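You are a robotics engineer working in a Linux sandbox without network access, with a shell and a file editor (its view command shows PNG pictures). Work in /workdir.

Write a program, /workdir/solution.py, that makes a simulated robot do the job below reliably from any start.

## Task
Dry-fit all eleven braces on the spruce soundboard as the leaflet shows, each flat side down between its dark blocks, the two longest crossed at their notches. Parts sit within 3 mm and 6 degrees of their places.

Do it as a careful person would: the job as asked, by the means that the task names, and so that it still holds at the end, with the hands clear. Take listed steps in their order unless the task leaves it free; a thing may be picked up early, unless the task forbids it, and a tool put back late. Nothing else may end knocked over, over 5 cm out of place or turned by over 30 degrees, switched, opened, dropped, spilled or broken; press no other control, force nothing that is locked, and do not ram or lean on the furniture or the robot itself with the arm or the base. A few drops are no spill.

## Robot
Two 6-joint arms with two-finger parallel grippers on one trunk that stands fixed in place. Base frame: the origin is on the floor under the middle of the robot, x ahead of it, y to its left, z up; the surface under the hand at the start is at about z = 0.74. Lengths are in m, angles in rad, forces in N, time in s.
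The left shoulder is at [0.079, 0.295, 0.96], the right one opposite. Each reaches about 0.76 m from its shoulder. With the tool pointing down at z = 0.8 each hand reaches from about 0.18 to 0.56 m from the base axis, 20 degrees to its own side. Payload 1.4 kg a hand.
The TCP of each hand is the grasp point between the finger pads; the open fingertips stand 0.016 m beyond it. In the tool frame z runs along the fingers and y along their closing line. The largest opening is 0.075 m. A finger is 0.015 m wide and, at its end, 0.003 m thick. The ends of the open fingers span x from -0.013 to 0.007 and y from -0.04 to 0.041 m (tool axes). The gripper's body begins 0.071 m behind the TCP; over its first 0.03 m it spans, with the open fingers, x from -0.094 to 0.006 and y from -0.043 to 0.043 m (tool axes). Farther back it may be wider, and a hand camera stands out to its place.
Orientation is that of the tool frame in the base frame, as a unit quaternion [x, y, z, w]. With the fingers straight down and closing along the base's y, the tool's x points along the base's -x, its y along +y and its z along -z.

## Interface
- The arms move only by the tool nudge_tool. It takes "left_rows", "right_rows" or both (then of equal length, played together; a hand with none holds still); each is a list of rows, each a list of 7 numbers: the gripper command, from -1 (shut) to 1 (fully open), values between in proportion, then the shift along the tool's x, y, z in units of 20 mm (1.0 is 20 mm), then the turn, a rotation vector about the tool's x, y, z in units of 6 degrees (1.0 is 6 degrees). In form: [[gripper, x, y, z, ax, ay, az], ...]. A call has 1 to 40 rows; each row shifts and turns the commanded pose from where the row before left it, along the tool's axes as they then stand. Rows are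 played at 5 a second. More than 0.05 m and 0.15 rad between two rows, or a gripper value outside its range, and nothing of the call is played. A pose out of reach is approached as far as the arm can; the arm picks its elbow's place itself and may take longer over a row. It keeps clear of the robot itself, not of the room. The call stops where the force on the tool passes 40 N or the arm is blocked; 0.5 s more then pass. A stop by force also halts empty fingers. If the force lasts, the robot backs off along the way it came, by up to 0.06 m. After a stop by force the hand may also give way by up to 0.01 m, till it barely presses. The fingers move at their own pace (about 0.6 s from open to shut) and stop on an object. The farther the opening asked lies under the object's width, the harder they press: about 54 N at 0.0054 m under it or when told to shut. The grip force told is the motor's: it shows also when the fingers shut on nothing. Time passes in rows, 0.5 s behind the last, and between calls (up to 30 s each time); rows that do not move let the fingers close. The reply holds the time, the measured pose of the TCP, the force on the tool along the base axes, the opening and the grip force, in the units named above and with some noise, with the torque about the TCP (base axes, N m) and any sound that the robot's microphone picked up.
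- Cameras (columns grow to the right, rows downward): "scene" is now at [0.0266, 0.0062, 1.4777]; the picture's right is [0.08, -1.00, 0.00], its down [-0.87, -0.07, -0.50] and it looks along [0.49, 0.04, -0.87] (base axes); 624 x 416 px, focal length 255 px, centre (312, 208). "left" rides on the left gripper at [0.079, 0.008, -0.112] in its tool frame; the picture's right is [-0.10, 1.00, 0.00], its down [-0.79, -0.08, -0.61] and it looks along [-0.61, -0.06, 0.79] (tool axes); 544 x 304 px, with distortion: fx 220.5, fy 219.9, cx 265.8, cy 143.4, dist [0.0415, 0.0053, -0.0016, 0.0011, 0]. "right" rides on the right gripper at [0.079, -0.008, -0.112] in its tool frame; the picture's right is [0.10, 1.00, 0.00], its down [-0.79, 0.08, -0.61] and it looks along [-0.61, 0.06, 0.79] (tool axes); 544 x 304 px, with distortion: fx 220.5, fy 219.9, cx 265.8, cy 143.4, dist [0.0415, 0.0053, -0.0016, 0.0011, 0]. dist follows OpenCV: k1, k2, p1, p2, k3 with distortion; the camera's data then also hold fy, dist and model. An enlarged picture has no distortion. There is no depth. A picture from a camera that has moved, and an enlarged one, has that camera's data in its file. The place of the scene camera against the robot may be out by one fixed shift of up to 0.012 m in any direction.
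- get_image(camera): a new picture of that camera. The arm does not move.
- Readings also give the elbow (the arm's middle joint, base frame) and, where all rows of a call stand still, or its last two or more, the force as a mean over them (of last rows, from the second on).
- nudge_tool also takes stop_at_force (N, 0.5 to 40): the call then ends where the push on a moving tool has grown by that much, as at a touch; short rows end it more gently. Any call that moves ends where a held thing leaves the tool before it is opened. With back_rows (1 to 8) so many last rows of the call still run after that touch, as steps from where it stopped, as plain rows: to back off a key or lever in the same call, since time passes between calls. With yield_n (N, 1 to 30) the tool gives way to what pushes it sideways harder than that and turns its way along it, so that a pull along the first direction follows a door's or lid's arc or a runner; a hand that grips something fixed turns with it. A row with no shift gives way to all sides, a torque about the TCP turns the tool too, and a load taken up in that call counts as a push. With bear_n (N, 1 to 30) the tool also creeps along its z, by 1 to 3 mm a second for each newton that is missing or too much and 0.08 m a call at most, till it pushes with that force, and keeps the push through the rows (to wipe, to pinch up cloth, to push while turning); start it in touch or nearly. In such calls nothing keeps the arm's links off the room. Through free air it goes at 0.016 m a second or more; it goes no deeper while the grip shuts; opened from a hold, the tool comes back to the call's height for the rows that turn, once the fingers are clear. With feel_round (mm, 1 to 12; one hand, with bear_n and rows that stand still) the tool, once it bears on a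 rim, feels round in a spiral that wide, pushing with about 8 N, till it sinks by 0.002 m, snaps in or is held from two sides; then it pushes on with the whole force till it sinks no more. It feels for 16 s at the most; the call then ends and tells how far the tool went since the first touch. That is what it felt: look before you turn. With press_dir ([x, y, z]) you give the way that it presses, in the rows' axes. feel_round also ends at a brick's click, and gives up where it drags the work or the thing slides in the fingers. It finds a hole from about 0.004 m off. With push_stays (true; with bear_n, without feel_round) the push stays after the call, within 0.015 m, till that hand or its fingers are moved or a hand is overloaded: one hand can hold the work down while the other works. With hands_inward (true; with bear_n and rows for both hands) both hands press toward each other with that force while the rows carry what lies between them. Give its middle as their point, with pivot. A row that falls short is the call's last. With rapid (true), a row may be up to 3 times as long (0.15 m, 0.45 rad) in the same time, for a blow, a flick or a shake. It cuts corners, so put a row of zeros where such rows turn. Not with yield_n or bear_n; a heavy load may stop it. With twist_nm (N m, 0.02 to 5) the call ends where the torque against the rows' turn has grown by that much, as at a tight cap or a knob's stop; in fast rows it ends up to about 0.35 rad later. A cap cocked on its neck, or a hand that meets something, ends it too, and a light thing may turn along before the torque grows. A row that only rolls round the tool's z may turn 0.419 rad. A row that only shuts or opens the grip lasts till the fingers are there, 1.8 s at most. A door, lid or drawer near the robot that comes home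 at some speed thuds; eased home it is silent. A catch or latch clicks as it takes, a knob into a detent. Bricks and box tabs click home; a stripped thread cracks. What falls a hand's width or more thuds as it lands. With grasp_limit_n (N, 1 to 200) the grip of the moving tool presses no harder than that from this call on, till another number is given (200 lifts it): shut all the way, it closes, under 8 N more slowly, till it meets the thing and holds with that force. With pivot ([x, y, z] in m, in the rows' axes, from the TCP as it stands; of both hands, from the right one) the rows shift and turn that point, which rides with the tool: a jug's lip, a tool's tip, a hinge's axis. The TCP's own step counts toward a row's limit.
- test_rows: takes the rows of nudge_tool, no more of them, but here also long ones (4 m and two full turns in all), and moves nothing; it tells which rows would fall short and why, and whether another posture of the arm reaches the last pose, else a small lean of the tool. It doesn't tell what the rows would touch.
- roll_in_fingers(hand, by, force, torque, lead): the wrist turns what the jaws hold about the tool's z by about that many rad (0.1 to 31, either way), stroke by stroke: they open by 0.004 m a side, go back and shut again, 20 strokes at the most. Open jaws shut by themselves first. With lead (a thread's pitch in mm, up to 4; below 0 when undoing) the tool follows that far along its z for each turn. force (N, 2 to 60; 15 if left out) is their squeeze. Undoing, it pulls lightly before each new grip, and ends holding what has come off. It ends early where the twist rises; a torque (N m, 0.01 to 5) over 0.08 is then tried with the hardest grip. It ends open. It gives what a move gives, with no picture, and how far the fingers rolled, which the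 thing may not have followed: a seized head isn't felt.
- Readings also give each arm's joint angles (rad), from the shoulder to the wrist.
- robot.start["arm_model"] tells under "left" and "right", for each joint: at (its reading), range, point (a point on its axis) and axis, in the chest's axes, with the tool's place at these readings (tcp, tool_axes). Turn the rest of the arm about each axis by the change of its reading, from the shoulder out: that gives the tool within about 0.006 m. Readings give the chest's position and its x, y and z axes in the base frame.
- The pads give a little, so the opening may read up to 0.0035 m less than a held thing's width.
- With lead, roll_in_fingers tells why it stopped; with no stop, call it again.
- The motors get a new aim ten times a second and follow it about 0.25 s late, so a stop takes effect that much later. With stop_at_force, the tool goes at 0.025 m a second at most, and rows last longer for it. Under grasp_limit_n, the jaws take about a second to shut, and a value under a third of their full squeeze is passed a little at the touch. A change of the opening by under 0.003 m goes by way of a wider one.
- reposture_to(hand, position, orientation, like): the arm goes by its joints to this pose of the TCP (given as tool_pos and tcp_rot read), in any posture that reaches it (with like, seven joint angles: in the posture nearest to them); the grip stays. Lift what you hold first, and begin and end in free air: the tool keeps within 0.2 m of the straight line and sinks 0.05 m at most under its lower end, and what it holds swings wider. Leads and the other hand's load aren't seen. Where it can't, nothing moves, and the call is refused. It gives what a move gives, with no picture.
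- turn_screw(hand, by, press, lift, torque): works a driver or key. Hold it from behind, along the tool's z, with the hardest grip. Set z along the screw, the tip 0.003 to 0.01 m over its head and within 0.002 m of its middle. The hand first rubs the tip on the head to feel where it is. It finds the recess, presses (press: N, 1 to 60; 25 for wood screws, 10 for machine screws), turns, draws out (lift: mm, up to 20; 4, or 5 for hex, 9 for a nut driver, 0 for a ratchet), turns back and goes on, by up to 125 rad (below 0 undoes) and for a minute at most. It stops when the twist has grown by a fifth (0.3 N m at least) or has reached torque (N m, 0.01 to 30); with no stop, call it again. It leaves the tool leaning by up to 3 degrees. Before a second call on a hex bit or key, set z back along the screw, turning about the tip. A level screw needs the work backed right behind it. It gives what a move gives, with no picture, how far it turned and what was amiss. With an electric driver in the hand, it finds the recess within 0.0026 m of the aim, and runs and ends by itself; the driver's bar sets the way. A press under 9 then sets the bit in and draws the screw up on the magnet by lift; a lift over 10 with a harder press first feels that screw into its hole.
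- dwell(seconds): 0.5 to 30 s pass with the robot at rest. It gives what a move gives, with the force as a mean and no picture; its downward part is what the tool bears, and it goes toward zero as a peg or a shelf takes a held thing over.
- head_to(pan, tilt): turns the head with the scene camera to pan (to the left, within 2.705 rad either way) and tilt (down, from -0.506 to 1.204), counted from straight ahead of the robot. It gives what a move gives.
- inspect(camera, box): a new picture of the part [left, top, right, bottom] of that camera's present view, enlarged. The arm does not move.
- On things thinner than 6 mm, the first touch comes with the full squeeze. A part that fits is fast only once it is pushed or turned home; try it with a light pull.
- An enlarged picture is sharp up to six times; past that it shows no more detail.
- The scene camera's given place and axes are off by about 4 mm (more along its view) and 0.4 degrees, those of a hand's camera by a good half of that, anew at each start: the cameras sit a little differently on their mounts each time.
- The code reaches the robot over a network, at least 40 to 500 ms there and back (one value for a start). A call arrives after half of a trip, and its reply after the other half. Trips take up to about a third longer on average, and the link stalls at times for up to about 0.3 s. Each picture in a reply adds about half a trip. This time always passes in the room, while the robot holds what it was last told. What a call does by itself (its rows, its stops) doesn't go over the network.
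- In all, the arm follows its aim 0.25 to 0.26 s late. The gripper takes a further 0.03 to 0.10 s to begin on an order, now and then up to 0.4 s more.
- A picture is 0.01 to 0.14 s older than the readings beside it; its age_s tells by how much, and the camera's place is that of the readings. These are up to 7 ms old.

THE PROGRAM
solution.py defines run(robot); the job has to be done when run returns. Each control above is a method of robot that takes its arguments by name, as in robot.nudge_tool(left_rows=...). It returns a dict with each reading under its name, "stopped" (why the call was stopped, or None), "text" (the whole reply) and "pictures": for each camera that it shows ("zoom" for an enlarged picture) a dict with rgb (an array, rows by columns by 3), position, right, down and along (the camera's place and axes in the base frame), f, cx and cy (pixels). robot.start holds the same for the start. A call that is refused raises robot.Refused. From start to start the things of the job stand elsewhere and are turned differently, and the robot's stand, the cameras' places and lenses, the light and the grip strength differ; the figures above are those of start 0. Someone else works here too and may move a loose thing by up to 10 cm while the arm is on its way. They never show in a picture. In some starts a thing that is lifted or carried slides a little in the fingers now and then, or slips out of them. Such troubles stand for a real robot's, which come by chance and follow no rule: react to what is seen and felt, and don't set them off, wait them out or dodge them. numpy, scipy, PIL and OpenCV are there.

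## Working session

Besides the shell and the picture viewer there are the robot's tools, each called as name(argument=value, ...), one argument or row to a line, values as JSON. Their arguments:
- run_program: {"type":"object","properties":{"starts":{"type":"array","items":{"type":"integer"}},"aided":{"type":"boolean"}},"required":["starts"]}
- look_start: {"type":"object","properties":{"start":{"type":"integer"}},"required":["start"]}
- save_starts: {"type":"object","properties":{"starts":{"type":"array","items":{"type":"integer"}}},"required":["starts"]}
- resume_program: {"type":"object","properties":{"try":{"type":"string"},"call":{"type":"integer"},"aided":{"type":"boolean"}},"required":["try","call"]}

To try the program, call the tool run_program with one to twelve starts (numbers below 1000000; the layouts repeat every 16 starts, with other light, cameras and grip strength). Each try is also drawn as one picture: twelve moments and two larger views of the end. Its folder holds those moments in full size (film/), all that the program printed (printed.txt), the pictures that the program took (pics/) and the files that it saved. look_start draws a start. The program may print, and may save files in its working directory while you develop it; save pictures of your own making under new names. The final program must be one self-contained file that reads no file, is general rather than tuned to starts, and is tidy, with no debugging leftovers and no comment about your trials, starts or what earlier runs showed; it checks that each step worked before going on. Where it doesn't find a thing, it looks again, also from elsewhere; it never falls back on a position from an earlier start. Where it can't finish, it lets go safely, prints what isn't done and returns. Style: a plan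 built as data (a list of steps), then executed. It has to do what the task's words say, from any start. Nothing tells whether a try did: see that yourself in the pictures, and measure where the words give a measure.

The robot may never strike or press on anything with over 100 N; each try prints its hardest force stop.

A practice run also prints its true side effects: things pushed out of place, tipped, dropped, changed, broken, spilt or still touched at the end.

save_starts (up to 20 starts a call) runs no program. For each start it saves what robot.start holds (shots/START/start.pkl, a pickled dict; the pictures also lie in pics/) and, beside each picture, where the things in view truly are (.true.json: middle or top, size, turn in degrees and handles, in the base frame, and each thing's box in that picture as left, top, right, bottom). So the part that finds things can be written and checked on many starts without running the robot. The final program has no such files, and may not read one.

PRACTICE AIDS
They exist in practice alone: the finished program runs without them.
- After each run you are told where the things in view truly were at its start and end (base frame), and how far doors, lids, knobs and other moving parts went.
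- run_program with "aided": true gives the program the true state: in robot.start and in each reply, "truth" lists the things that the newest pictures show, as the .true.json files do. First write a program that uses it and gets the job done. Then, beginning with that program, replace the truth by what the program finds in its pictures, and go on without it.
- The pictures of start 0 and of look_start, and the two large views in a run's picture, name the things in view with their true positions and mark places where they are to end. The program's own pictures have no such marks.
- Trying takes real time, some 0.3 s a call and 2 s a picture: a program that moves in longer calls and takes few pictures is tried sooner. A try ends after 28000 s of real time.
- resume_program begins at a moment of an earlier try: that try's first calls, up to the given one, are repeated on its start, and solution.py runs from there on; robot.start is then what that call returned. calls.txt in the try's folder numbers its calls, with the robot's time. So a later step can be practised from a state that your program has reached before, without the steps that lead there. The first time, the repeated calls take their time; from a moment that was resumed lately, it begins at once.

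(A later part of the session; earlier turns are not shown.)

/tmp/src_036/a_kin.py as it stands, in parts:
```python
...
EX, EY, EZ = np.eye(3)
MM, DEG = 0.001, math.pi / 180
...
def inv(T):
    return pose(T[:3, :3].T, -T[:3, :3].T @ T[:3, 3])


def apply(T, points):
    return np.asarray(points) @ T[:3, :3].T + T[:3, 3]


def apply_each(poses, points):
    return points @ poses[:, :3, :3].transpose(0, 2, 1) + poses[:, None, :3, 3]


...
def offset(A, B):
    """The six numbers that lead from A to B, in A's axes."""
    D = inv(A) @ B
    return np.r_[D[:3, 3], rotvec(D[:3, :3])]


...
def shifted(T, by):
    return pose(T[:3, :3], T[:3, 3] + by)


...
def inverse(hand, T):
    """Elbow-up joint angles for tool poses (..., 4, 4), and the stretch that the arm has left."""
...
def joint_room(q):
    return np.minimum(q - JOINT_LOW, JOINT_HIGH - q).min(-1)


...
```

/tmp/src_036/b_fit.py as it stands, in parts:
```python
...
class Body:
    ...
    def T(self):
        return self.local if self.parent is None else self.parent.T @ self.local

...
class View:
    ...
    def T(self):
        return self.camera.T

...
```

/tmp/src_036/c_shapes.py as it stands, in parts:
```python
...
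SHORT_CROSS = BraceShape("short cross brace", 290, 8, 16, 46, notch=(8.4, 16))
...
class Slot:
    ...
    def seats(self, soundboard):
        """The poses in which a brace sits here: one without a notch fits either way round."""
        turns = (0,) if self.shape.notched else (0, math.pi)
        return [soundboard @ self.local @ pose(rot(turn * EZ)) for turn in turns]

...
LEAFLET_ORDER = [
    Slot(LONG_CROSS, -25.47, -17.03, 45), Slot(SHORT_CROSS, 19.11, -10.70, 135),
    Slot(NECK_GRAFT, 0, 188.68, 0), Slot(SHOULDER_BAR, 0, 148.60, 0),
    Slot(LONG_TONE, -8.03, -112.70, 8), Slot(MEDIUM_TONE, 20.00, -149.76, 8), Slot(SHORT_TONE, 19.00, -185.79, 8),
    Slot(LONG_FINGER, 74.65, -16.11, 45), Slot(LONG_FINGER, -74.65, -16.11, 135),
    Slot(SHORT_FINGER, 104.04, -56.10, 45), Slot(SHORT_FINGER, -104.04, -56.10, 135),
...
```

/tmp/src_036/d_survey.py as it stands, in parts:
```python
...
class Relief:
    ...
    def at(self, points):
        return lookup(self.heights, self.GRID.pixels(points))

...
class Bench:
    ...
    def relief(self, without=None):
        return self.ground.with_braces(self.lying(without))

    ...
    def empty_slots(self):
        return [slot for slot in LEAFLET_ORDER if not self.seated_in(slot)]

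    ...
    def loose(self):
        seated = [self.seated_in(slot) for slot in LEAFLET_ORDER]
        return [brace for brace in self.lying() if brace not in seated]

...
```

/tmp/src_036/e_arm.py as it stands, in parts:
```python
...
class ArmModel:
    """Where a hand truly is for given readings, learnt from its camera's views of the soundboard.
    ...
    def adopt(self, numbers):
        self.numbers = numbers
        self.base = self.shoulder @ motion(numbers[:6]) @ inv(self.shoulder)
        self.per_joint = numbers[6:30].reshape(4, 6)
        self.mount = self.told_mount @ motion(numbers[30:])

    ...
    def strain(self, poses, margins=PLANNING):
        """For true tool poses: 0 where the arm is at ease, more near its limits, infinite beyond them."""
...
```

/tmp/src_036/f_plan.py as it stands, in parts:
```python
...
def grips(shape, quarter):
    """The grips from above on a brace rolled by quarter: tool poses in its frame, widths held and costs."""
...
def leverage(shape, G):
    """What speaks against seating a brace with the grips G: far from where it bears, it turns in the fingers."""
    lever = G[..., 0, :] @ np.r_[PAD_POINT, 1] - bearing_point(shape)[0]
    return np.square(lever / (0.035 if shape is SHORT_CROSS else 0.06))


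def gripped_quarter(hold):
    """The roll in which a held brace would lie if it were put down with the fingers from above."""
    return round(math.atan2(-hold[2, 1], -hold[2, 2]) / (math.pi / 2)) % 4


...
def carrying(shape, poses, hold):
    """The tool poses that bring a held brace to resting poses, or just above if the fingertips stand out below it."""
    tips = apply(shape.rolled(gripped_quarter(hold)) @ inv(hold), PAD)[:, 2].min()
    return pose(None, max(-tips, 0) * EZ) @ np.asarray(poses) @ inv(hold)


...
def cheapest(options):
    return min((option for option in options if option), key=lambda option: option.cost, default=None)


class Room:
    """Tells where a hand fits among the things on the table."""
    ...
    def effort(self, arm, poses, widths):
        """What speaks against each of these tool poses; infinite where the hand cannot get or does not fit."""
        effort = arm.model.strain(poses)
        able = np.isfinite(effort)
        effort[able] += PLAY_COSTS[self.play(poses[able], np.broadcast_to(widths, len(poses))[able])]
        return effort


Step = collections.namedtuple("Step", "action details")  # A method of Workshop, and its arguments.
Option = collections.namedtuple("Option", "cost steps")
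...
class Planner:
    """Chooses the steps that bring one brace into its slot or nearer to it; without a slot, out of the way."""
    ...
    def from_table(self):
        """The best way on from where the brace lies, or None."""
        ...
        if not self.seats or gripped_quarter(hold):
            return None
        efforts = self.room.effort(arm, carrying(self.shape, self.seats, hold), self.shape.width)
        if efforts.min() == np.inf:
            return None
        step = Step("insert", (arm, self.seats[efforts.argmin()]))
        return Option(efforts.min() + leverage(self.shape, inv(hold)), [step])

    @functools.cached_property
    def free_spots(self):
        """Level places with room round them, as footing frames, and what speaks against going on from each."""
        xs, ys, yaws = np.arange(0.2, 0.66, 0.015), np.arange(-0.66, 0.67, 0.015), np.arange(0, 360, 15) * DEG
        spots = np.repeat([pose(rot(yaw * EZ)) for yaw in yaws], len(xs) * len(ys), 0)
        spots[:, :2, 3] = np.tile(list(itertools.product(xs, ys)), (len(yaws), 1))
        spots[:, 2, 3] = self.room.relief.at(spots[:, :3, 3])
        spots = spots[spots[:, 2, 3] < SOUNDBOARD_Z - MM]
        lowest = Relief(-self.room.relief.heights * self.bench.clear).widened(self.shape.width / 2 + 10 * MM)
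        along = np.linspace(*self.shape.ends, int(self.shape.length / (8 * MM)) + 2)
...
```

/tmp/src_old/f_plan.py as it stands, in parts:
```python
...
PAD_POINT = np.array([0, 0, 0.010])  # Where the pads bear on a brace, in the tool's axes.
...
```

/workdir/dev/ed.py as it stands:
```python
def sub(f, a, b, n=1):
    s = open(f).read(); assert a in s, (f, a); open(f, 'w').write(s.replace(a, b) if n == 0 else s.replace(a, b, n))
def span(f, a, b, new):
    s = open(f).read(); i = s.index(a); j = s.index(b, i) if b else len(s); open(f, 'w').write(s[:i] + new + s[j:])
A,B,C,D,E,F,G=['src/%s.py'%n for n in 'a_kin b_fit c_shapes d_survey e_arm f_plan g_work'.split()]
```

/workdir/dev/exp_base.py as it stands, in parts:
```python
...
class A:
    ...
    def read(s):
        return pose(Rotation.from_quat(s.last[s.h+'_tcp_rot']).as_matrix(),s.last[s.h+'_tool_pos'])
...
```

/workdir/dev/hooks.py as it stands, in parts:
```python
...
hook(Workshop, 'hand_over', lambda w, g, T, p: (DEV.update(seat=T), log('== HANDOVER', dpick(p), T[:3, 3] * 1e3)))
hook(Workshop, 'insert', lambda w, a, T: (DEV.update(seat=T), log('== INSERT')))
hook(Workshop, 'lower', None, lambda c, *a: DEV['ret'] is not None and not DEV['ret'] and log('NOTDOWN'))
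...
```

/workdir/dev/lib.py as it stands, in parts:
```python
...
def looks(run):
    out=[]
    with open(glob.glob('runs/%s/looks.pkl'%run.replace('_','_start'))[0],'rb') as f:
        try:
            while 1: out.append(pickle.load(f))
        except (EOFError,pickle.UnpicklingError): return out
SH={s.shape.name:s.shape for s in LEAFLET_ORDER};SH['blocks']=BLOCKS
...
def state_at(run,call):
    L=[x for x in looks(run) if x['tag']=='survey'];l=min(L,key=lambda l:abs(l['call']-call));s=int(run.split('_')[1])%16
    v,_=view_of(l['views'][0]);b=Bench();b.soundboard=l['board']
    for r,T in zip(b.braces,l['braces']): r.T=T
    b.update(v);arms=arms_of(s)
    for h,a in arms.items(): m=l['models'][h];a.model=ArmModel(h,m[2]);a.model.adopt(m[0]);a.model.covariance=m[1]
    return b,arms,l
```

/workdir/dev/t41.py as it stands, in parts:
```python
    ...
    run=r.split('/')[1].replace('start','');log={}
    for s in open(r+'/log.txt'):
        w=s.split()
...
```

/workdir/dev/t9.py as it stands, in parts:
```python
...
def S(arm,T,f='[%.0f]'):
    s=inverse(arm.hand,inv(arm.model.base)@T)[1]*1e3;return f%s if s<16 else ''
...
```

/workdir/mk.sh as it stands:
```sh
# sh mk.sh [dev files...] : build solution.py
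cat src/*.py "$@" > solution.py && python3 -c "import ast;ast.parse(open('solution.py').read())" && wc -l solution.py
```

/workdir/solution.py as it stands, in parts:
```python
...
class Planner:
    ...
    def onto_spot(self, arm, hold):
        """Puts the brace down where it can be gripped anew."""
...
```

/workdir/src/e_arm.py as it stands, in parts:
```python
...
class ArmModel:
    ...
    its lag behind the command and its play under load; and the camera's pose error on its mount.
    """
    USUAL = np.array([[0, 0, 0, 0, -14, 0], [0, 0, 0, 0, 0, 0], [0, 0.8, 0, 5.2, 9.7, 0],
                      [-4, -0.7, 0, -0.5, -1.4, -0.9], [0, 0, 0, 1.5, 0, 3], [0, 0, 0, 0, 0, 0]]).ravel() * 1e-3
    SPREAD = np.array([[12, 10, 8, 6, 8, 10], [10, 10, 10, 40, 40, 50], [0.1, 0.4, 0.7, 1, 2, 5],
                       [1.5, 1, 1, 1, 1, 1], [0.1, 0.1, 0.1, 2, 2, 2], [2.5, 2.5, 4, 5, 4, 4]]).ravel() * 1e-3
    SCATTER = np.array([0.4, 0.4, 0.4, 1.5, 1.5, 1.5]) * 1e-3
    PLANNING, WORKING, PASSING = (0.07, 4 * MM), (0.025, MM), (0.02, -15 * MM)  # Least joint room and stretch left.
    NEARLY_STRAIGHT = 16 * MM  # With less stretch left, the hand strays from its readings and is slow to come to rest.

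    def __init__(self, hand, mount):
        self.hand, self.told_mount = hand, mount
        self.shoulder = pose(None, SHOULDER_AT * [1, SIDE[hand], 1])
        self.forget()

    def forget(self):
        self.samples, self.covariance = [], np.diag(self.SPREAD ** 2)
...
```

View /workdir/runs/037_start231/pair.png

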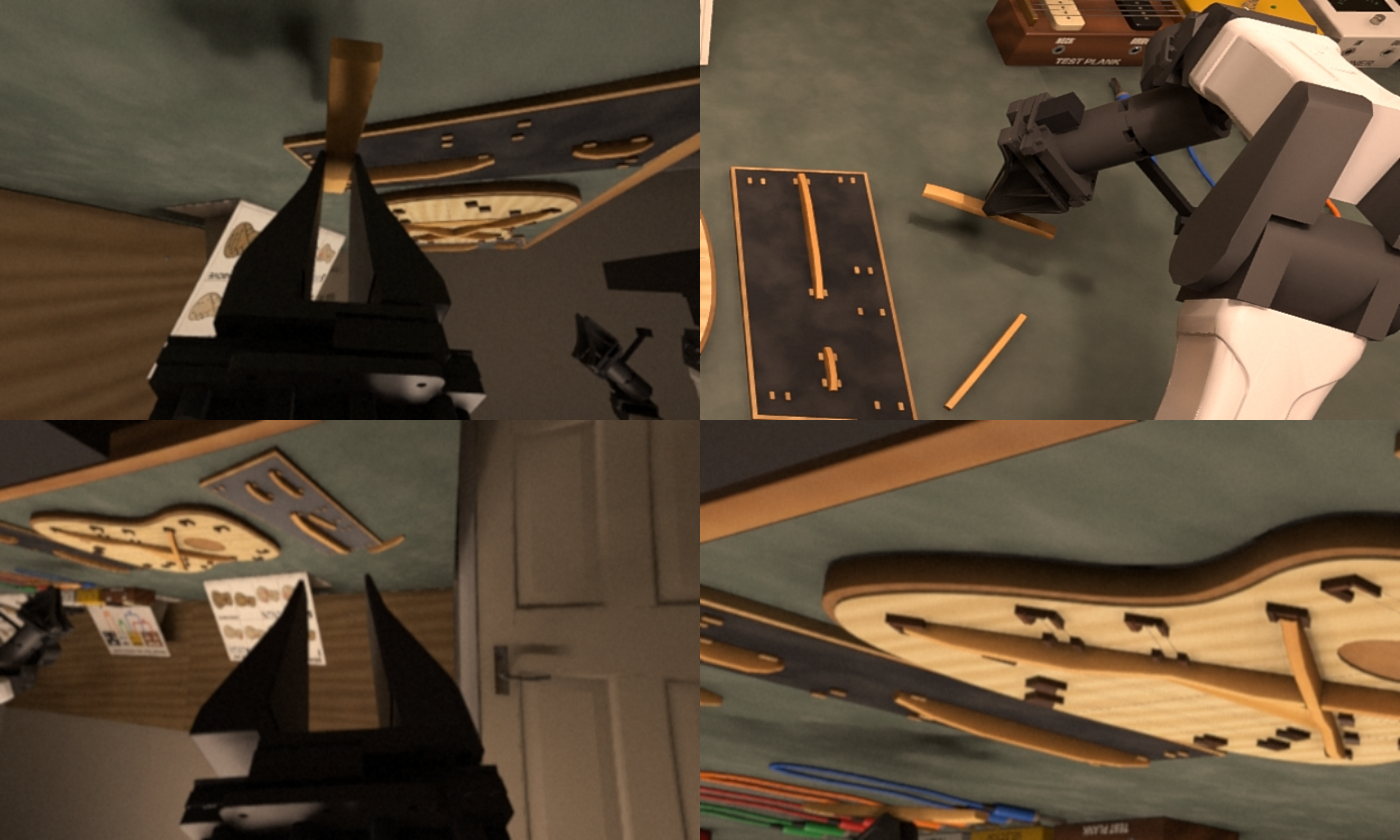

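```bash
cd /workdir && cat > dev/t51.py <<'EOF'
exec(open('dev/lib.py').read())
for run,call,name in [('031_58',188,'short cross brace'),('024_42',188,'short cross brace'),('031_83',266,'short cross brace'),('024_67',944,'short finger brace'),('024_67',997,'short finger brace'),('024_20',794,'short finger brace')]:
    LL=looks(run);l=min([x for x in LL if x['tag']=='inhand'],key=lambda x:abs(x['call']-call))
    sc=max(x['call'] for x in LL if x['tag']=='survey' and x['call']<call)
    b,arms,_=state_at(run,sc);shape=SH[name]
    h=min(l['arms'],key=lambda h:l['arms'][h][3]);T,hold,_,gap=l['arms'][h];a=arms[h]
    for r,TT in zip(b.braces,l['braces']): r.T=TT
    seat=min((s for sl in LEAFLET_ORDER if sl.shape is shape for s in sl.seats(b.soundboard)),key=lambda s:np.linalg.norm(offset(s,T@hold)))
    G=carrying(shape,seat,hold);room=Room(b.relief())
    q,st=inverse(h,inv(a.model.base)@G)
    P=shifted(G,MM*EZ)[None]
    pts=apply_each(P,room.FINGERS+shape.width/2*np.sign(room.FINGERS)*EY)[0];d=pts[:,2]-room.near.at(pts)+MM
    hp=apply_each(P,room.HAND)[0];dh=hp[:,2]-room.far.at(hp)-4*MM
    print(run,call,h,'strain plan',a.model.strain(G),'work',a.model.strain(G,ArmModel.WORKING),'room %.3f'%joint_room(q-a.model.per_joint[0]),'stretch %.1f'%(st*1e3),'q',q,'fingers %.1f'%(d.min()*1e3),apply(inv(seat),pts[d.argmin()])*1e3,'hand %.1f'%(dh.min()*1e3),hp[dh.argmin()],'pad',apply(inv(hold),PAD_POINT)*1e3)
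EOF
python3 dev/t51.py; sed -n 1,128p src/f_plan.py; sed -n 187,285p src/f_plan.py
```

```text
031_58 188 right strain plan inf work 2.064576822903879 room 0.203 stretch 2.1 q [ 0.71  1.37  0.42  1.35 -0.24 -1.49] fingers 2.3 [10.45 -7.23  1.28] hand 55.3 [ 0.48  0.09  0.84] pad [ 6.96 -0.28  6.9 ]
024_42 188 right strain plan inf work 2.023520154641671 room 0.203 stretch 2.3 q [ 0.71  1.36  0.43  1.35 -0.24 -1.48] fingers 3.8 [12.05 -6.85  2.81] hand 56.9 [ 0.49  0.09  0.84] pad [ 8.49  0.06  8.42]
031_83 266 left strain plan 0.0 work 0.0 room 1.033 stretch 59.2 q [-0.41  1.02  1.21  0.32 -0.23 -0.31] fingers -1.3 [ 21.01   8.29  13.72] hand 38.8 [ 0.46  0.15  0.81] pad [ 9.36  0.36  8.91]
024_67 944 left strain plan 0.0 work 0.0 room 0.630 stretch 31.0 q [-0.65  1.1   0.94  0.87 -0.04 -0.14] fingers -0.0 [11.42 -6.47  3.78] hand 60.5 [ 0.47  0.04  0.84] pad [ 7.66 -0.48  7.51]
024_67 997 right strain plan 0.0 work 0.0 room 0.609 stretch 53.6 q [ 0.66  0.99  1.16  0.97 -0.23 -1.44] fingers -0.1 [-10.83   6.05   3.7 ] hand 59.8 [ 0.47  0.05  0.84] pad [-4.65  0.05  6.83]
024_20 794 left strain plan 0.0 work 0.0 room 1.113 stretch 109.2 q [-0.9   0.79  1.57  0.42  0.03  0.1 ] fingers -0.8 [ 9.66 -3.31  2.99] hand 57.2 [ 0.38 -0.01  0.83] pad [10.   -0.31  8.03]


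# ---------------------------------------------------------------- choosing grips and places

TIP_HEIGHT = 2 * MM
STAND_OFF = pose(None, -0.05 * EZ)
PITCHES = np.array([0, 14, -14, 27, -27, 37, 44, 48]) * DEG
ROLLS = np.outer([8, 16, 24, 28, 32, 40], [1, -1]).ravel() * DEG
PLAYS = np.array([0, 2.5, 4.5, 7, 10]) * MM  # Room between a brace and each open finger ...
PLAY_COSTS = np.array([np.inf, 2.0, 0.5, 0.1, 0])  # ... and what speaks against having no more.


@functools.cache
def grips(shape, quarter):
    """The grips from above on a brace rolled by quarter: tool poses in its frame, widths held and costs."""
    reach, found = shape.length / 2 - 9 * MM, []
    least_height = 0.75 * shape.height if quarter % 2 else min(10.5 * MM, shape.height)
    for x in np.linspace(-reach, reach, 2 * min(int(reach / (3 * MM)), 16) + 1):
        height = shape.top(x)
        if abs(x - shape.notch) < 15 * MM or height < least_height:
            continue
        for heading, pitch in itertools.product((0, math.pi), PITCHES):
            R = tool_turn(heading, pitch)
            G = inv(shape.rolled(quarter)) @ pose(R, (x - (R @ PAD_POINT)[0], 0, TIP_HEIGHT - (PAD @ R[2]).min()))
            if quarter % 2:
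                G[2, 3] = height / 2
            marks = apply(inv(G), shape.marks)
            mark_in_view = ((marks[:, 0] > 0.008) & (marks[:, 0] < 0.06)).any()
            cost = pitch ** 2 + 10 * (x / shape.length) ** 2 + 4 * abs(x) + 0.15 * (not mark_in_view)
            on_taper = quarter % 2 and height < shape.height
            found.append((G, height if quarter % 2 else shape.width, cost + on_taper))
    return tuple(np.array(column) for column in zip(*found))


def bearing_point(shape):
    """Where a brace first bears on something as it goes into its seat."""
    return (shape.notch if shape is SHORT_CROSS else 0) * EX


def standing_off(arm, seat):
    """How far the held brace's bearing point is from its place, in the seat's axes."""
    point = apply(arm.hold, bearing_point(arm.load.shape))
    return (apply(arm.T, point) - apply(carrying(arm.load.shape, seat, arm.hold), point)) @ seat[:3, :3]


def leverage(shape, G):
    """What speaks against seating a brace with the grips G: far from where it bears, it turns in the fingers."""
    lever = G[..., 0, :] @ np.r_[PAD_POINT, 1] - bearing_point(shape)[0]
    return np.square(lever / (0.035 if shape is SHORT_CROSS else 0.06))


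def gripped_quarter(hold):
    """The roll in which a held brace would lie if it were put down with the fingers from above."""
    return round(math.atan2(-hold[2, 1], -hold[2, 2]) / (math.pi / 2)) % 4


def squared(shape, hold):
    """A brace's pose in the tool's axes once the closing pads have centred it and turned it flat to them."""
    footing = hold @ inv(shape.rolled(gripped_quarter(hold)))
    grip = apply(inv(hold), PAD_POINT)[0] * EX
    grip[2] = shape.top(grip[0]) / 2
    across = footing[:3, 1] * np.sign(footing[1, 1])
    R = rot(unit(np.cross(across, EY)) * math.acos(min(across[1], 1.0))) @ hold[:3, :3]
    return pose(R, apply(hold, grip) * [1, 0, 1] - R @ grip)


def carrying(shape, poses, hold):
    """The tool poses that bring a held brace to resting poses, or just above if the fingertips stand out below it."""
    tips = apply(shape.rolled(gripped_quarter(hold)) @ inv(hold), PAD)[:, 2].min()
    return pose(None, max(-tips, 0) * EZ) @ np.asarray(poses) @ inv(hold)


def swept_by_hand(count):
    """Points over the hand and over what its fingers sweep as they open, count of them across each pad."""
    rims = [np.vstack([np.linspace(a, b, 5) for a, b in zip(half, half[1:])]) for half in (FINGER[:6], FINGER[:5:-1])]
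    fingers = [(x, part * (0.018 + thick), z) for part in np.linspace(-1, 1, count + 3)
               for x, z, thick in np.linspace(*rims, count).reshape(-1, 3)]
    return np.vstack([filled(HAND_SOLIDS, 5), fingers])


@functools.cache
def stroke_postures():
    """Many ways to hold the tool at five points of a stroke, and what speaks against each.

    The tips of the shut fingers rest on the origin, and the arm points along x.
    """
    random, count, stages = np.random.default_rng(0), 6000, []
    tilts = np.column_stack([random.normal(0, 0.3, count), random.uniform(-1.15, 0.5, count), np.zeros(count)])
    upright = np.array([tool_turn(heading) for heading in random.uniform(-2.2, 2.2, count)])
    for righting in np.linspace(0, random.uniform(0, 0.35, (count, 1)), 5):
        poses = np.tile(np.eye(4), (count, 1, 1))
        poses[:, :3, :3] = Rotation.from_rotvec(tilts * (1 - righting)).as_matrix() @ upright
        poses[:, :3, 3] = -poses[:, :3, :3] @ FINGERTIP
        poses[:, 2, 3] -= apply_each(poses, Room.FINGERS)[..., 2].min(1)
        stages.append(poses)
    return np.array(stages), np.square(tilts).sum(1)


def nudges(shape, quarter):
    """Ways to shift a lying brace with shut fingers: the point touched and the change, in its footing's frame,
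    and how far the tool's z may point along the stroke. Trailing fingers pin the brace, so that it does not turn.
    """
    reach, width = shape.length / 2, shape.across(quarter)[0]
    swings = (0.45, 40 * DEG), (1.0, 0.012 / reach)  # A free brace turns near its middle, one at a wall about its end.
    for end, side in itertools.product((-1, 1), (-1, 1)):
        touch = np.array([end * (reach - 10 * MM), side * width / 2, 0])
        for part, angle in swings:
            pivot = pose(None, -part * end * reach * EX)
            yield touch, pivot @ pose(rot(-end * side * angle * EZ)) @ inv(pivot), (-0.25, 1)
        for far in (0.02, 0.045):
            yield touch, pose(None, -side * far * EY), (-1, -0.6)
    for sign, far in itertools.product((-1, 1), (0.025, 0.06)):
        yield sign * reach * EX, pose(None, -sign * far * EX), (-1, 1)
        yield sign * width / 2 * EY, pose(None, -sign * far * EY), (-0.25, 1)


def best_of_each_turn(poses, costs, span=1.0):
    """Among grips with a finite cost, the cheapest one for each orientation and each span (m) along the brace."""
    best = {}
    for i in np.argsort(costs):
        if np.isfinite(costs[i]):
            best.setdefault((*np.round(poses[i][:3, :3], 2).ravel(), round(poses[i][0, 3] / span)), i)
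    return list(best.values())


def cheapest(options):
    return min((option for option in options if option), key=lambda option: option.cost, default=None)

    def from_table(self):
        """The best way on from where the brace lies, or None."""
        picks = self.picks(self.brace.T) or self.picks(self.brace.T, ROLLS)
        doubt = picks[0].cost + 2 * self.brace.attempts if picks else np.inf
        if doubt > self.NUDGE_COST:
            nudge = self.nudge()
            if not picks or nudge and nudge.cost < doubt:
                return nudge

        def after(pick, option):
            return option and Option(pick.cost + option.cost, [Step("pick_up", (self.brace, pick))] + option.steps)

        best = cheapest(after(pick, self.into_slot(pick.arm, pick.hold)) for pick in picks)
        for arm in self.arms.values():
            own = [pick for pick in picks if pick.arm is arm]
            span = self.shape.length / 5
            for i in best_of_each_turn([inv(pick.hold) for pick in own], [pick.cost for pick in own], span):
                limit = best.cost - own[i].cost if best else np.inf
                best = cheapest([best, after(own[i], self.from_hand(arm, own[i].hold, limit))])
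        return best or self.nudge()

    def from_hand(self, arm, hold, limit=np.inf):
        """The best way on with the brace held so, or None. Ways that cost more than limit may be left out."""
        best = self.into_slot(arm, hold)
        for way, least in ((self.onto_spot, self.REGRIP_COST), (self.into_other_hand, self.HAND_OVER_COST)):
            if least < min(limit, best.cost if best else np.inf):
                best = cheapest([best, way(arm, hold)])
        return best

    def picks(self, T, rolls=(0,)):
        """The ways to grip the brace at the pose T, best first. A rolled tool reaches farther across a brace."""
        quarter = self.shape.footing(T)[1]
        (G, widths, costs), lying = grips(self.shape, quarter), self.shape.rolled(quarter)
        (width, height), found = self.shape.across(quarter), []
        for arm, roll in itertools.product(self.arms.values(), rolls):
            sin, cos, above = abs(math.sin(roll)), math.cos(roll), height - TIP_HEIGHT
            bite = above * cos - width * sin  # How far the upper finger gets past the brace's edge.
            if bite < 1.1 * MM:
                continue
            tip = pose(None, (0, -np.sign(roll) * width / 2, TIP_HEIGHT))
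            shut = tip @ pose(rot(roll * EX)) @ inv(tip)
            wider = width * (cos - 1) + above * sin
            ready = shifted(shut @ pose(None, np.sign(roll) * wider / 2 * EY), 4.5 * MM * sin * EZ)
            ready, shut = (inv(lying) @ change @ lying @ G for change in (ready, shut))
            totals = costs + self.room.effort(arm, T @ ready, widths + wider) + abs(2 * roll) + (3 * roll) ** 4
            skimming = ~self.room.fingers_fit(pose(None, -TIP_HEIGHT * EZ) @ T @ G, widths)  # Over a peg, say.
            totals += max(4 - bite / MM, 0) ** 3 + 0.5 * skimming + self.whim * self.random.random(len(G))
            found += [Pick(totals[i], arm, ready[i], widths[i] + wider, shut[i], widths[i], inv(G[i]))
                      for i in np.flatnonzero(totals < np.inf)]
        return sorted(found, key=lambda pick: pick.cost)

    def into_slot(self, arm, hold):
        if not self.seats or gripped_quarter(hold):
            return None
        efforts = self.room.effort(arm, carrying(self.shape, self.seats, hold), self.shape.width)
        if efforts.min() == np.inf:
            return None
        step = Step("insert", (arm, self.seats[efforts.argmin()]))
        return Option(efforts.min() + leverage(self.shape, inv(hold)), [step])

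    def free_spots(self):
        """Level places with room round them, as footing frames, and what speaks against going on from each."""
        xs, ys, yaws = np.arange(0.2, 0.66, 0.015), np.arange(-0.66, 0.67, 0.015), np.arange(0, 360, 15) * DEG
        spots = np.repeat([pose(rot(yaw * EZ)) for yaw in yaws], len(xs) * len(ys), 0)
        spots[:, :2, 3] = np.tile(list(itertools.product(xs, ys)), (len(yaws), 1))
        spots[:, 2, 3] = self.room.relief.at(spots[:, :3, 3])
        spots = spots[spots[:, 2, 3] < SOUNDBOARD_Z - MM]
        lowest = Relief(-self.room.relief.heights * self.bench.clear).widened(self.shape.width / 2 + 10 * MM)
        along = np.linspace(*self.shape.ends, int(self.shape.length / (8 * MM)) + 2)

        def has_room(margin):
            highest = self.room.relief.widened(self.shape.width / 2 + margin)
            return highest.at(apply_each(spots, along)).max(1) < spots[:, 2, 3] + MM

        spots = spots[lowest.at(apply_each(spots, np.linspace(*self.shape.ends, 5) * 0.7)).max(1) < MM - spots[:, 2, 3]]
        spots = spots[has_room(4 * MM)]
        remote = np.linalg.norm(spots[:, :2, 3] - (0.33, 0), axis=1)
        onward = self.DETOUR_COST + 10 * remote if self.seats else np.zeros(len(spots))
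        G, widths, costs = grips(self.shape, 0)
        for arm, seat in itertools.product(self.arms.values(), self.seats):
            totals = costs + self.room.effort(arm, seat @ G, widths) + leverage(self.shape, G)
            for i in best_of_each_turn(G, totals, span=0.1):
                onward = np.minimum(onward, totals[i] + 3 * arm.model.strain(spots @ G[i]))
        return spots, onward + remote + 3 * ~has_room(12 * MM)

    def onto_spot(self, arm, hold):
        """Puts the brace down where it can be gripped anew."""
        spots, onward = self.free_spots
        quarter = gripped_quarter(hold)
        lying = spots @ self.shape.rolled(quarter)
        poses = carrying(self.shape, lying, hold)
        best = np.argsort(onward + 2 * arm.model.strain(poses))[:60]
        totals = onward[best] + 2 * self.room.effort(arm, poses[best], self.shape.across(quarter)[0])
        if not np.isfinite(totals).any():
            return None
        cost = totals.min() + self.REGRIP_COST + self.RIGHTING_COST * min(quarter, 4 - quarter)
        return Option(cost, [Step("put_down", (arm, lying[best[totals.argmin()]]))])
```

```bash
cd /workdir && cat > dev/t52.py <<'EOF'
exec(open('dev/lib.py').read())
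import re
rows=[]
for d in sorted(glob.glob('runs/02[46]_start*')+glob.glob('runs/031_start*')):
    if not os.path.exists(d+'/looks.pkl'): continue
    run=os.path.basename(d).replace('start','');LL=looks(run);log=open(d+'/log.txt').read().splitlines()
    for i,l in enumerate(log):
        if '== INSERT' not in l: continue
        seg=[]
        for m in log[i+1:]:
            if '==' in m: break
            seg.append(m)
        c=int(l.split()[0]);k=[x for x in LL if x['tag']=='inhand' and c<x['call']<=int(seg[-1].split()[0])]
        if not k: continue
        k=k[0];names=[s[0] for v in k['views'] for s in v['S'] if s[0]!='blocks']
        if not names: continue
        shape=SH[names[0]];s=[x for x in LL if x['tag']=='survey' and x['call']<=c][-1]
        h=min(k['arms'],key=lambda h:k['arms'][h][3]);T,hold,_,gap=k['arms'][h];m=ArmModel(h,s['models'][h][2]);m.adopt(s['models'][h][0])
        seat=min((z for sl in LEAFLET_ORDER if sl.shape is shape for z in sl.seats(s['board'])),key=lambda z:np.linalg.norm(offset(z,T@hold)))
        q,st=inverse(h,inv(m.base)@carrying(shape,seat,hold))
        rows.append((float(st*1e3),run,c,h,shape.name,[x.split('SETBACK')[1][:50] for x in seg if 'SETBACK' in x],sum('NOTDOWN' in x for x in seg)))
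print(len(rows))
for r in sorted(rows)[:24]: print('%.1f'%r[0],*r[1:])
EOF
python3 dev/t52.py; cat dev/cmp.sh dev/cmp.py; cat dev/t9.py
```

```text
406
2.1 031_58 181 right short cross brace [' the short cross brace needs a new grip'] 0
2.3 024_42 180 right short cross brace [' the short cross brace needs a new grip'] 0
4.4 024_40 185 right short cross brace [] 0
4.8 031_56 131 left long cross brace [] 0
4.9 024_42 231 right short cross brace [] 0
5.1 024_40 127 left long cross brace [] 0
5.2 031_56 192 right short cross brace [] 1
6.0 024_85 824 right short finger brace [] 0
6.0 024_101 972 right short finger brace [] 0
6.4 031_71 904 right short finger brace [] 0
7.1 026_133 803 right short finger brace [] 0
7.7 026_49 568 left long finger brace [] 0
8.4 026_65 573 left long finger brace [] 0
8.7 026_55 823 right short finger brace [] 0
9.0 024_39 916 right short finger brace [] 0
9.8 031_48 675 right short finger brace [] 0
10.3 031_58 232 left short cross brace [] 0
11.0 026_50 124 left long cross brace [] 0
11.2 026_18 125 left long cross brace [] 0
13.5 031_63 622 left long finger brace [] 0
13.6 026_117 655 left long finger brace [] 0
14.2 031_149 727 left long finger brace [] 0
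14.3 026_47 593 left long finger brace [] 0
14.3 026_133 690 left long finger brace [] 0
# sh dev/cmp.sh tag : plans for all layouts into /tmp/p_tag.txt
export OMP_NUM_THREADS=1 OPENBLAS_NUM_THREADS=1
(python3 dev/t9.py 0 1 2 3 4 5 6 7 > /tmp/pa.txt & python3 dev/t9.py 8 9 10 11 12 13 14 15 > /tmp/pb.txt; wait); cat /tmp/pa.txt /tmp/pb.txt > /tmp/p_$1.txt
import re,sys
A,B=(open('/tmp/p_%s.txt'%t).read().splitlines() for t in sys.argv[1:3])
for a,b in zip(A,B):
    x,y=re.split(r' (?=\d+:)',a),re.split(r' (?=\d+:)',b)
    for u,v in zip(x[1:],y[1:]):
        if u!=v or re.search(r'[\[{]\d+[\]}]',u): print(x[0].split()[0],u[:70],*(['  ->  ',v[:70]] if u!=v else []))
exec(open('dev/lib.py').read())
def d(p): 
    G=inv(p.hold);return '%s%+.0f/%.0f%s'%(p.arm.hand[0].upper(),apply(G,PAD_POINT)[0]*1e3,math.asin(-G[0,2]*np.sign(G[0,0]))/DEG+1e-6,'' if np.allclose(G,p.grip) else ' roll%.0f'%(np.linalg.norm(offset(G,p.grip)[3:])/DEG))
def S(arm,T,f='[%.0f]'):
    s=inverse(arm.hand,inv(arm.model.base)@T)[1]*1e3;return f%s if s<16 else ''
for s in map(int,sys.argv[1:]):
    b=bench_of(s);arms=arms_of(s);out=[];t0=time.time();rng=np.random.default_rng(0)
    for k,(slot,br) in enumerate(zip(LEAFLET_ORDER,b.braces)):
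        o='%d:'%k
        for n in range(4):
            opt=Planner(arms,b,br,slot,rng).from_table()
            if not opt: o+='NONE';break
            for st in opt.steps:
                if st.action=='pick_up': p=st.details[1];o+=d(p)+S(p.arm,br.T@p.ready)
                if st.action=='hand_over': p=st.details[2]
                if st.action in('insert','put_down'): o+=S(p.arm,st.details[1]@inv(p.hold),'{%.0f}')
                if st.action=='hand_over': o+='=HO(%.2f,%.2f)='%tuple(st.details[1][:2,3])+d(st.details[2])
                if st.action=='put_down': br.T=st.details[1];o+='>'
                if st.action=='nudge':
                    ft,q=br.shape.footing(br.T);sh=(st.details[3]-st.details[2])[:3,3];t,c,_=min(nudges(br.shape,q),key=lambda n:np.linalg.norm(apply(ft@n[1],n[0])-apply(st.details[3],FINGERTIP)));br.T=ft@c@br.shape.rolled(q);o+='NUDGE%s tilt%.0f>'%(t*1e3,math.acos(-st.details[2][2,2])/DEG)
            if opt.cost>3: o+='(%.1f)'%opt.cost
            if st.action=='insert': break
        br.T=slot.seats(b.soundboard)[0];out.append(o)
    print(s,'%.0fs'%(time.time()-t0),' '.join(out))
```

```bash
cd /workdir && sh dev/cmp.sh old && python3 - <<'EOF'
exec(open('dev/ed.py').read())
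sub(E, '''    NEARLY_STRAIGHT =''', '''    SEATING = (0.07, 8 * MM)  # The same, with enough to spare for correcting a brace's place.
    NEARLY_STRAIGHT =''')
span(F, '    def into_slot(self', '    @functools.cached_property\n    def free_spots', '''    def seating_effort(self, arm, poses, G):
        """What speaks against seating the brace with the grips G, which take the tool to these poses."""
        cramped = np.isinf(arm.model.strain(poses, ArmModel.SEATING))
        return self.room.effort(arm, poses, self.shape.width) + leverage(self.shape, G) + self.HAND_OVER_COST * cramped

    def into_slot(self, arm, hold):
        if not self.seats or gripped_quarter(hold):
            return None
        efforts = self.seating_effort(arm, carrying(self.shape, self.seats, hold), inv(hold))
        if efforts.min() == np.inf:
            return None
        return Option(efforts.min(), [Step("insert", (arm, self.seats[efforts.argmin()]))])

''')
sub(F, '''        G, widths, costs = grips(self.shape, 0)
        for arm, seat in itertools.product(self.arms.values(), self.seats):
            totals = costs + self.room.effort(arm, seat @ G, widths) + leverage(self.shape, G)''', '''        G, _, costs = grips(self.shape, 0)
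        for arm, seat in itertools.product(self.arms.values(), self.seats):
            totals = costs + self.seating_effort(arm, seat @ G, G)''')
EOF
grep -n "leverage" src/*.py; grep -n "def into_other_hand" -A32 src/f_plan.py
```

```text
src/f_plan.py:46:def leverage(shape, G):
src/f_plan.py:241:        return self.room.effort(arm, poses, self.shape.width) + leverage(self.shape, G) + self.HAND_OVER_COST * cramped
src/f_plan.py:300:            ranks = costs + np.minimum(np.min(efforts, 0) + leverage(self.shape, G), 2 * self.REGRIP_COST)
290:    def into_other_hand(self, giver, hold):
291-        """Hands the brace over in the air. The new grip is from its top or, if that is too far round, its side."""
292-        taker = self.arms[OTHER[giver.hand]]
293-        G, widths, costs = grips(self.shape, 1 if gripped_quarter(hold) == 2 else 0)
294-        gaps = np.minimum(self.GIVING.query(apply_each(hold @ G, self.TAKING), distance_upper_bound=0.03)[0], 0.03)
295-        tips = self.TAKING[:, 2] > -0.035
296-        spare = np.minimum(gaps[:, tips].min(1) - 5 * MM, gaps[:, ~tips].min(1) - 16 * MM)
297-        costs = np.where(spare > 0, costs + 1.4 - 100 * spare, np.inf)
298-        if self.seats and gripped_quarter(hold) != 2:
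299-            efforts = [self.room.effort(taker, seat @ G, widths) for seat in self.seats]
300-            ranks = costs + np.minimum(np.min(efforts, 0) + leverage(self.shape, G), 2 * self.REGRIP_COST)
301-        else:
302-            ranks = costs
303-        options = []
304-        for i in best_of_each_turn(G, ranks)[:6]:
305-            cost, T = self.meeting_place(giver, inv(hold), taker, G[i])
306-            then = cost < np.inf and cheapest(way(taker, inv(G[i])) for way in (self.into_slot, self.onto_spot))
307-            if then:
308-                step = Step("hand_over", (giver, T, Pick(0, taker, G[i], widths[i], G[i], widths[i], inv(G[i]))))
309-                options.append(Option(self.HAND_OVER_COST + costs[i] + cost + then.cost, [step] + then.steps))
310-        return cheapest(options)
311-
312-    def meeting_place(self, giver, giving, taker, taking):
313-        """The cost of the best pose in the air for a brace that two hands grip so, and that pose."""
314-        up = -unit((giving[:3, 2] + taking[:3, 2]) * [0, 1, 1])
315-        level = pose(np.array([EX, np.cross(up, EX), up])) @ pose(None, -(giving[:3, 3] + taking[:3, 3]) / 2)
316-        frames = np.tile(np.eye(4), (1500, 1, 1))
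317-        angles = self.random.uniform(-1, 1, (len(frames), 2)) * (0.3, math.pi)
318-        frames[:, :3, :3] = Rotation.from_euler("xz", angles).as_matrix()
319-        frames[:, :3, 3] = self.random.uniform((0.28, -0.3, 0.82), (0.6, 0.3, 0.82), (len(frames), 3))
320-        totals = angles[:, 0] ** 2 + 3 * np.linalg.norm(frames[:, :2, 3] - self.bench.soundboard[:2, 3], axis=1) + 0.8
321-        parts = [(giver, frames @ level @ giving), (taker, frames @ level @ taking)]
322-        for arm, poses in parts:
```

```bash
cd /workdir && python3 - <<'EOF'
exec(open('dev/ed.py').read())
sub(F, '''            efforts = [self.room.effort(taker, seat @ G, widths) for seat in self.seats]
            ranks = costs + np.minimum(np.min(efforts, 0) + leverage(self.shape, G), 2 * self.REGRIP_COST)''', '''            efforts = [self.seating_effort(taker, seat @ G, G) for seat in self.seats]
            ranks = costs + np.minimum(np.min(efforts, 0), 2 * self.REGRIP_COST)''')
EOF
awk 'length>120' src/*.py; sh dev/cmp.sh new && python3 dev/cmp.py old new; grep -c NONE /tmp/p_new.txt; wc -l /tmp/p_new.txt
```

```text
0 6:L-3/37{15}
1 7:L-0/-14{14}
2 0:L-0/14{7}   ->   0:L+0/0>R+0/0
3 7:L+0/0>R+6/44{13}
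3 9:L+11/-14>R+4/48{14}
5 7:L-3/44{11}
5 9:R+7/44{10}
6 1:L+42/48[11]
7 1:L+102/48[14]>(4.7)L+9/14
7 6:L-16/37 roll16[9]>(3.8)R-0/14
8 0:L+0/0{7}   ->   0:L+0/0>R+0/14
8 1:R+9/37{5}   ->   1:R-25/48{8}(3.9)
8 4:NUDGE[-75.   -7.5   0. ] tilt0>(4.3)R+0/0=HO(0.53,-0.03)=L-33/44(4.9   ->   4:NUDGE[-75.   -7.5   0. ] tilt0>(4.3)R+19/0=HO(0.51,-0.00)=L-14/44(5.
9 10:L+0/0{11}
10 7:L-0/44{13}
11 4:R-10/27 roll24[8](4.7)
11 5:R-8/37[14]
15 7:L-9/-14{15}
0
16 /tmp/p_new.txt
```

```bash
cd /workdir && awk '{print $1,$3,$4}' /tmp/p_new.txt; cat > dev/t53.py <<'EOF'
exec(open('dev/t9.py').read().split('for s in map')[0])
for run,call,k in [('031_58',170,1),('024_42',170,1),('024_40',175,1),('031_56',180,1),('024_40',118,0),('031_56',120,0),('026_50',115,0),('024_85',812,9),('031_71',892,9),('026_49',556,7)]:
    sc=max(x['call'] for x in looks(run) if x['tag']=='survey' and x['call']<=call+3)
    b,arms,_=state_at(run,sc);slot=b.empty_slots()[0];out=[]
    for lim in (4,6,8):
        ArmModel.SEATING=(0.07,lim*MM)
        opt=cheapest(Planner(arms,b,br,slot,np.random.default_rng(0)).from_table() for br in b.loose() if br.shape is slot.shape);o=''
        for st in opt.steps:
            if st.action=='pick_up': p=st.details[1];o+=d(p)
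            if st.action=='hand_over': p=st.details[2];o+='=HO='+d(p)
            if st.action=='insert': o+=S(p.arm,st.details[1]@inv(p.hold),'{%.0f}')
            if st.action=='put_down': o+='>(%.2f,%.2f)'%tuple(st.details[1][:2,3])
        out.append(o+' c%.1f'%opt.cost)
    print(run,slot.shape.name,' | '.join(out))
print(SHORT_CROSS.notch)
EOF
python3 dev/t53.py
```

```text
0 0:L+0/0 1:R+9/14
1 0:L+0/0 1:R+0/27>L+9/14
2 0:L+0/0>R+0/0 1:R+9/0
3 0:L-0/14>(4.8)R+0/27 1:R+0/27>(5.8)L+9/27
4 0:L+0/0 1:R+9/0
5 0:L+0/0 1:R+0/0>L+9/27
6 0:L+0/0 1:L+42/48[11]
7 0:L+0/0 1:L+102/48[14]>(4.7)L+9/14
8 0:L+0/0>R+0/14 1:R-25/48{8}(3.9)
9 0:L+0/0 1:R+9/0
10 0:L+0/0 1:R+9/-14>(4.9)L+9/14
11 0:L+54/44=HO(0.50,-0.09)=R-18/44(5.6) 1:R+42/0
12 0:L+0/0>(4.4)R+0/14 1:R+9/14
13 0:L+0/0 1:R+9/14
14 0:L+0/0 1:L+42/44
15 0:L+0/0 1:R+9/0
031_58 short cross brace R+9/14{5} c1.8 | R+0/27{6} c2.0 | R+0/27>(0.28,0.20) c3.1
024_42 short cross brace R+9/14{5} c1.8 | R+0/27{6} c1.9 | R+9/14{5} c4.8
024_40 short cross brace R-9/44{4} c3.2 | R-0/14>(0.35,0.09) c4.0 | R-0/14>(0.35,0.09) c4.0
031_56 short cross brace R-9/48{4} c3.3 | R-0/14>(0.35,0.09) c4.3 | R-0/14>(0.35,0.09) c4.3
024_40 long cross brace L-9/0{7} c1.1 | L-9/0{7} c1.1 | L+54/-14{8} c2.3
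031_56 long cross brace L-9/0{6} c1.2 | L-9/0{6} c1.2 | L+0/0>(0.44,0.24) c2.6
026_50 long cross brace L-0/14{12} c0.4 | L-0/14{12} c0.4 | L-0/14{12} c0.4
024_85 short finger brace R-0/-14>(0.35,-0.07) c1.9 | R-0/-14>(0.35,-0.07) c1.9 | R-0/-14>(0.35,-0.07) c1.9
031_71 short finger brace R+0/37{7} c1.4 | R+0/37{7} c1.4 | R+0/0>(0.34,0.00) c1.8
026_49 long finger brace L+0/-27{8} c1.0 | L+0/-27{8} c1.0 | L+0/-27{8} c1.0
0.026999999999999982
```

```bash
cd /workdir && python3 - <<'EOF'
exec(open('dev/ed.py').read())
sub(E, '''    SEATING = (0.07, 8 * MM)  # The same, with enough to spare for correcting a brace's place.
''', '')
span(F, '    def seating_effort(self', '    def into_slot(self', '''    def seating_effort(self, arm, poses, G):
        """What speaks against seating the brace with the grips G. After a setback, reach to spare counts for more."""
        caution = 2 * np.minimum(arm.model.strain(poses), 1.5) if self.whim else 0
        return self.room.effort(arm, poses, self.shape.width) + leverage(self.shape, G) + caution

''')
EOF
cat > dev/t54.py <<'EOF'
exec(open('dev/t9.py').read().split('for s in map')[0])
for run,call in [('031_58',170),('024_42',170),('024_40',175)]:
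  for whim in (0.4,0.8,1.6):
    sc=max(x['call'] for x in looks(run) if x['tag']=='survey' and x['call']<=call+3)
    b,arms,_=state_at(run,sc);slot=b.empty_slots()[0];br=[r for r in b.loose() if r.shape is slot.shape][0];rng=np.random.default_rng(1)
    p=Planner(arms,b,br,slot,rng).from_table().steps[0].details[1];o=d(p)+' FAIL '
    br.T=Planner(arms,b,br,slot,rng,whim).onto_spot(p.arm,p.hold).steps[0].details[1];o+='>(%.2f,%.2f)'%tuple(br.T[:2,3])
    for n in range(4):
        opt=Planner(arms,b,br,slot,rng,whim).from_table()
        for st in opt.steps:
            if st.action=='pick_up': p=st.details[1];o+=d(p)
            if st.action=='hand_over': p=st.details[2];o+='=HO='+d(p)
            if st.action=='insert': o+=S(p.arm,st.details[1]@inv(p.hold),'{%.0f}')+' IN'
            if st.action=='put_down': br.T=st.details[1];o+='>(%.2f,%.2f)'%tuple(st.details[1][:2,3])
        if st.action=='insert': break
    print(run,whim,o)
EOF
awk 'length>120' src/*.py; python3 dev/t54.py; sh dev/cmp.sh new && python3 dev/cmp.py old new | grep -e '->'; sh mk.sh; diff /tmp/solution_036.py solution.py
```

```text
031_58 0.4 R+9/14 FAIL >(0.28,0.20)L+0/0>(0.28,0.09)L+9/14 IN
031_58 0.8 R+9/14 FAIL >(0.28,0.20)L-17/-27>(0.28,0.09)L+9/14 IN
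031_58 1.6 R+9/14 FAIL >(0.28,0.20)L-17/-27>(0.28,0.09)L+9/14 IN
024_42 0.4 R+9/14 FAIL >(0.29,0.12)L-17/-27>(0.29,0.12)L+9/14 IN
024_42 0.8 R+9/14 FAIL >(0.29,0.12)L-17/-27>(0.29,0.12)L+9/14 IN
024_42 1.6 R+9/14 FAIL >(0.29,0.12)L-17/-27>(0.29,0.12)L+0/27 IN
024_40 0.4 R-9/44 FAIL >(0.35,0.09)L+0/27 IN
024_40 0.8 R-9/44 FAIL >(0.35,0.09)L+0/27 IN
024_40 1.6 R-9/44 FAIL >(0.35,0.09)L-0/14>(0.34,0.08)L+9/27 IN
2415 solution.py
1742a1743,1747
>     def seating_effort(self, arm, poses, G):
>         """What speaks against seating the brace with the grips G. After a setback, reach to spare counts for more."""
>         caution = 2 * np.minimum(arm.model.strain(poses), 1.5) if self.whim else 0
>         return self.room.effort(arm, poses, self.shape.width) + leverage(self.shape, G) + caution
> 
1746c1751
<         efforts = self.room.effort(arm, carrying(self.shape, self.seats, hold), self.shape.width)
---
>         efforts = self.seating_effort(arm, carrying(self.shape, self.seats, hold), inv(hold))
1749,1750c1754
<         step = Step("insert", (arm, self.seats[efforts.argmin()]))
<         return Option(efforts.min() + leverage(self.shape, inv(hold)), [step])
---
>         return Option(efforts.min(), [Step("insert", (arm, self.seats[efforts.argmin()]))])
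1771c1775
<         G, widths, costs = grips(self.shape, 0)
---
>         G, _, costs = grips(self.shape, 0)
1773c1777
<             totals = costs + self.room.effort(arm, seat @ G, widths) + leverage(self.shape, G)
---
>             totals = costs + self.seating_effort(arm, seat @ G, G)
1800,1801c1804,1805
<             efforts = [self.room.effort(taker, seat @ G, widths) for seat in self.seats]
<             ranks = costs + np.minimum(np.min(efforts, 0) + leverage(self.shape, G), 2 * self.REGRIP_COST)
---
>             efforts = [self.seating_effort(taker, seat @ G, G) for seat in self.seats]
>             ranks = costs + np.minimum(np.min(efforts, 0), 2 * self.REGRIP_COST)
```

```bash
cd /workdir && for k in 0 1; do sed -i -E "s/caution = [0-9.]+ \* np.minimum/caution = $k * np.minimum/" src/f_plan.py; echo "weight $k"; python3 dev/t54.py; done; grep -e '==' -e SETBACK runs/031_start58/log.txt | sed -n 3,9p | cut -c1-110; grep -e '==' -e SETBACK runs/024_start42/log.txt | sed -n 3,9p | cut -c1-110
```

```text
weight 0
031_58 0.4 R+9/14 FAIL >(0.28,0.20)L+9/0{11} IN
031_58 0.8 R+9/14 FAIL >(0.28,0.20)L+9/0{11} IN
031_58 1.6 R+9/14 FAIL >(0.28,0.20)L-17/-27>(0.28,0.09)L+9/14 IN
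024_42 0.4 R+9/14 FAIL >(0.29,0.12)R+9/14{5} IN
024_42 0.8 R+9/14 FAIL >(0.29,0.12)L-17/-27>(0.29,0.12)L+9/14 IN
024_42 1.6 R+9/14 FAIL >(0.29,0.12)L-17/-27>(0.29,0.12)L+9/14 IN
024_40 0.4 R-9/44 FAIL >(0.35,0.09)L+0/27 IN
024_40 0.8 R-9/44 FAIL >(0.35,0.09)L+0/27 IN
024_40 1.6 R-9/44 FAIL >(0.35,0.09)L-0/14>(0.34,0.08)L+9/27 IN
weight 1
031_58 0.4 R+9/14 FAIL >(0.28,0.20)L+9/0{11} IN
031_58 0.8 R+9/14 FAIL >(0.28,0.20)L-17/-27>(0.28,0.09)L+9/14 IN
031_58 1.6 R+9/14 FAIL >(0.28,0.20)L-17/-27>(0.28,0.09)L+9/14 IN
024_42 0.4 R+9/14 FAIL >(0.29,0.12)L-17/-27>(0.29,0.12)L+9/14 IN
024_42 0.8 R+9/14 FAIL >(0.29,0.12)L-17/-27>(0.29,0.12)L+9/14 IN
024_42 1.6 R+9/14 FAIL >(0.29,0.12)L-17/-27>(0.29,0.12)L+0/27 IN
024_40 0.4 R-9/44 FAIL >(0.35,0.09)L+0/27 IN
024_40 0.8 R-9/44 FAIL >(0.35,0.09)L+0/27 IN
024_40 1.6 R-9/44 FAIL >(0.35,0.09)L-0/14>(0.34,0.08)L+9/27 IN
 167  308 == PICK short cross brace R+9/14 q0 roll0 c0.1 [ 448.4 -241.6  750. ]
 181  345 == INSERT
 188  358 SETBACK the short cross brace needs a new grip
 192  361 == PUT [ 275.  195.  740.]
 217  409 == PICK short cross brace L+9/-0 q0 roll0 c0.6 [ 275.6  195.8  740. ]
 232  452 == INSERT
 280  535 == PICK flat neck graft R-3/0 q0 roll0 c0.0 [ 528.4 -411.   740.2]
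 167  324 == PICK short cross brace R+9/14 q0 roll0 c0.1 [ 459.3 -241.9  750.1]
 180  361 == INSERT
 188  373 SETBACK the short cross brace needs a new grip
 192  377 == PUT [ 290.  120.  740.]
 217  426 == PICK short cross brace R+9/27 q0 roll0 c0.3 [ 288.7  117.9  740. ]
 231  466 == INSERT
 278  541 == PICK flat neck graft R-3/0 q0 roll0 c0.0 [ 540.4 -410.7  740.2]
```

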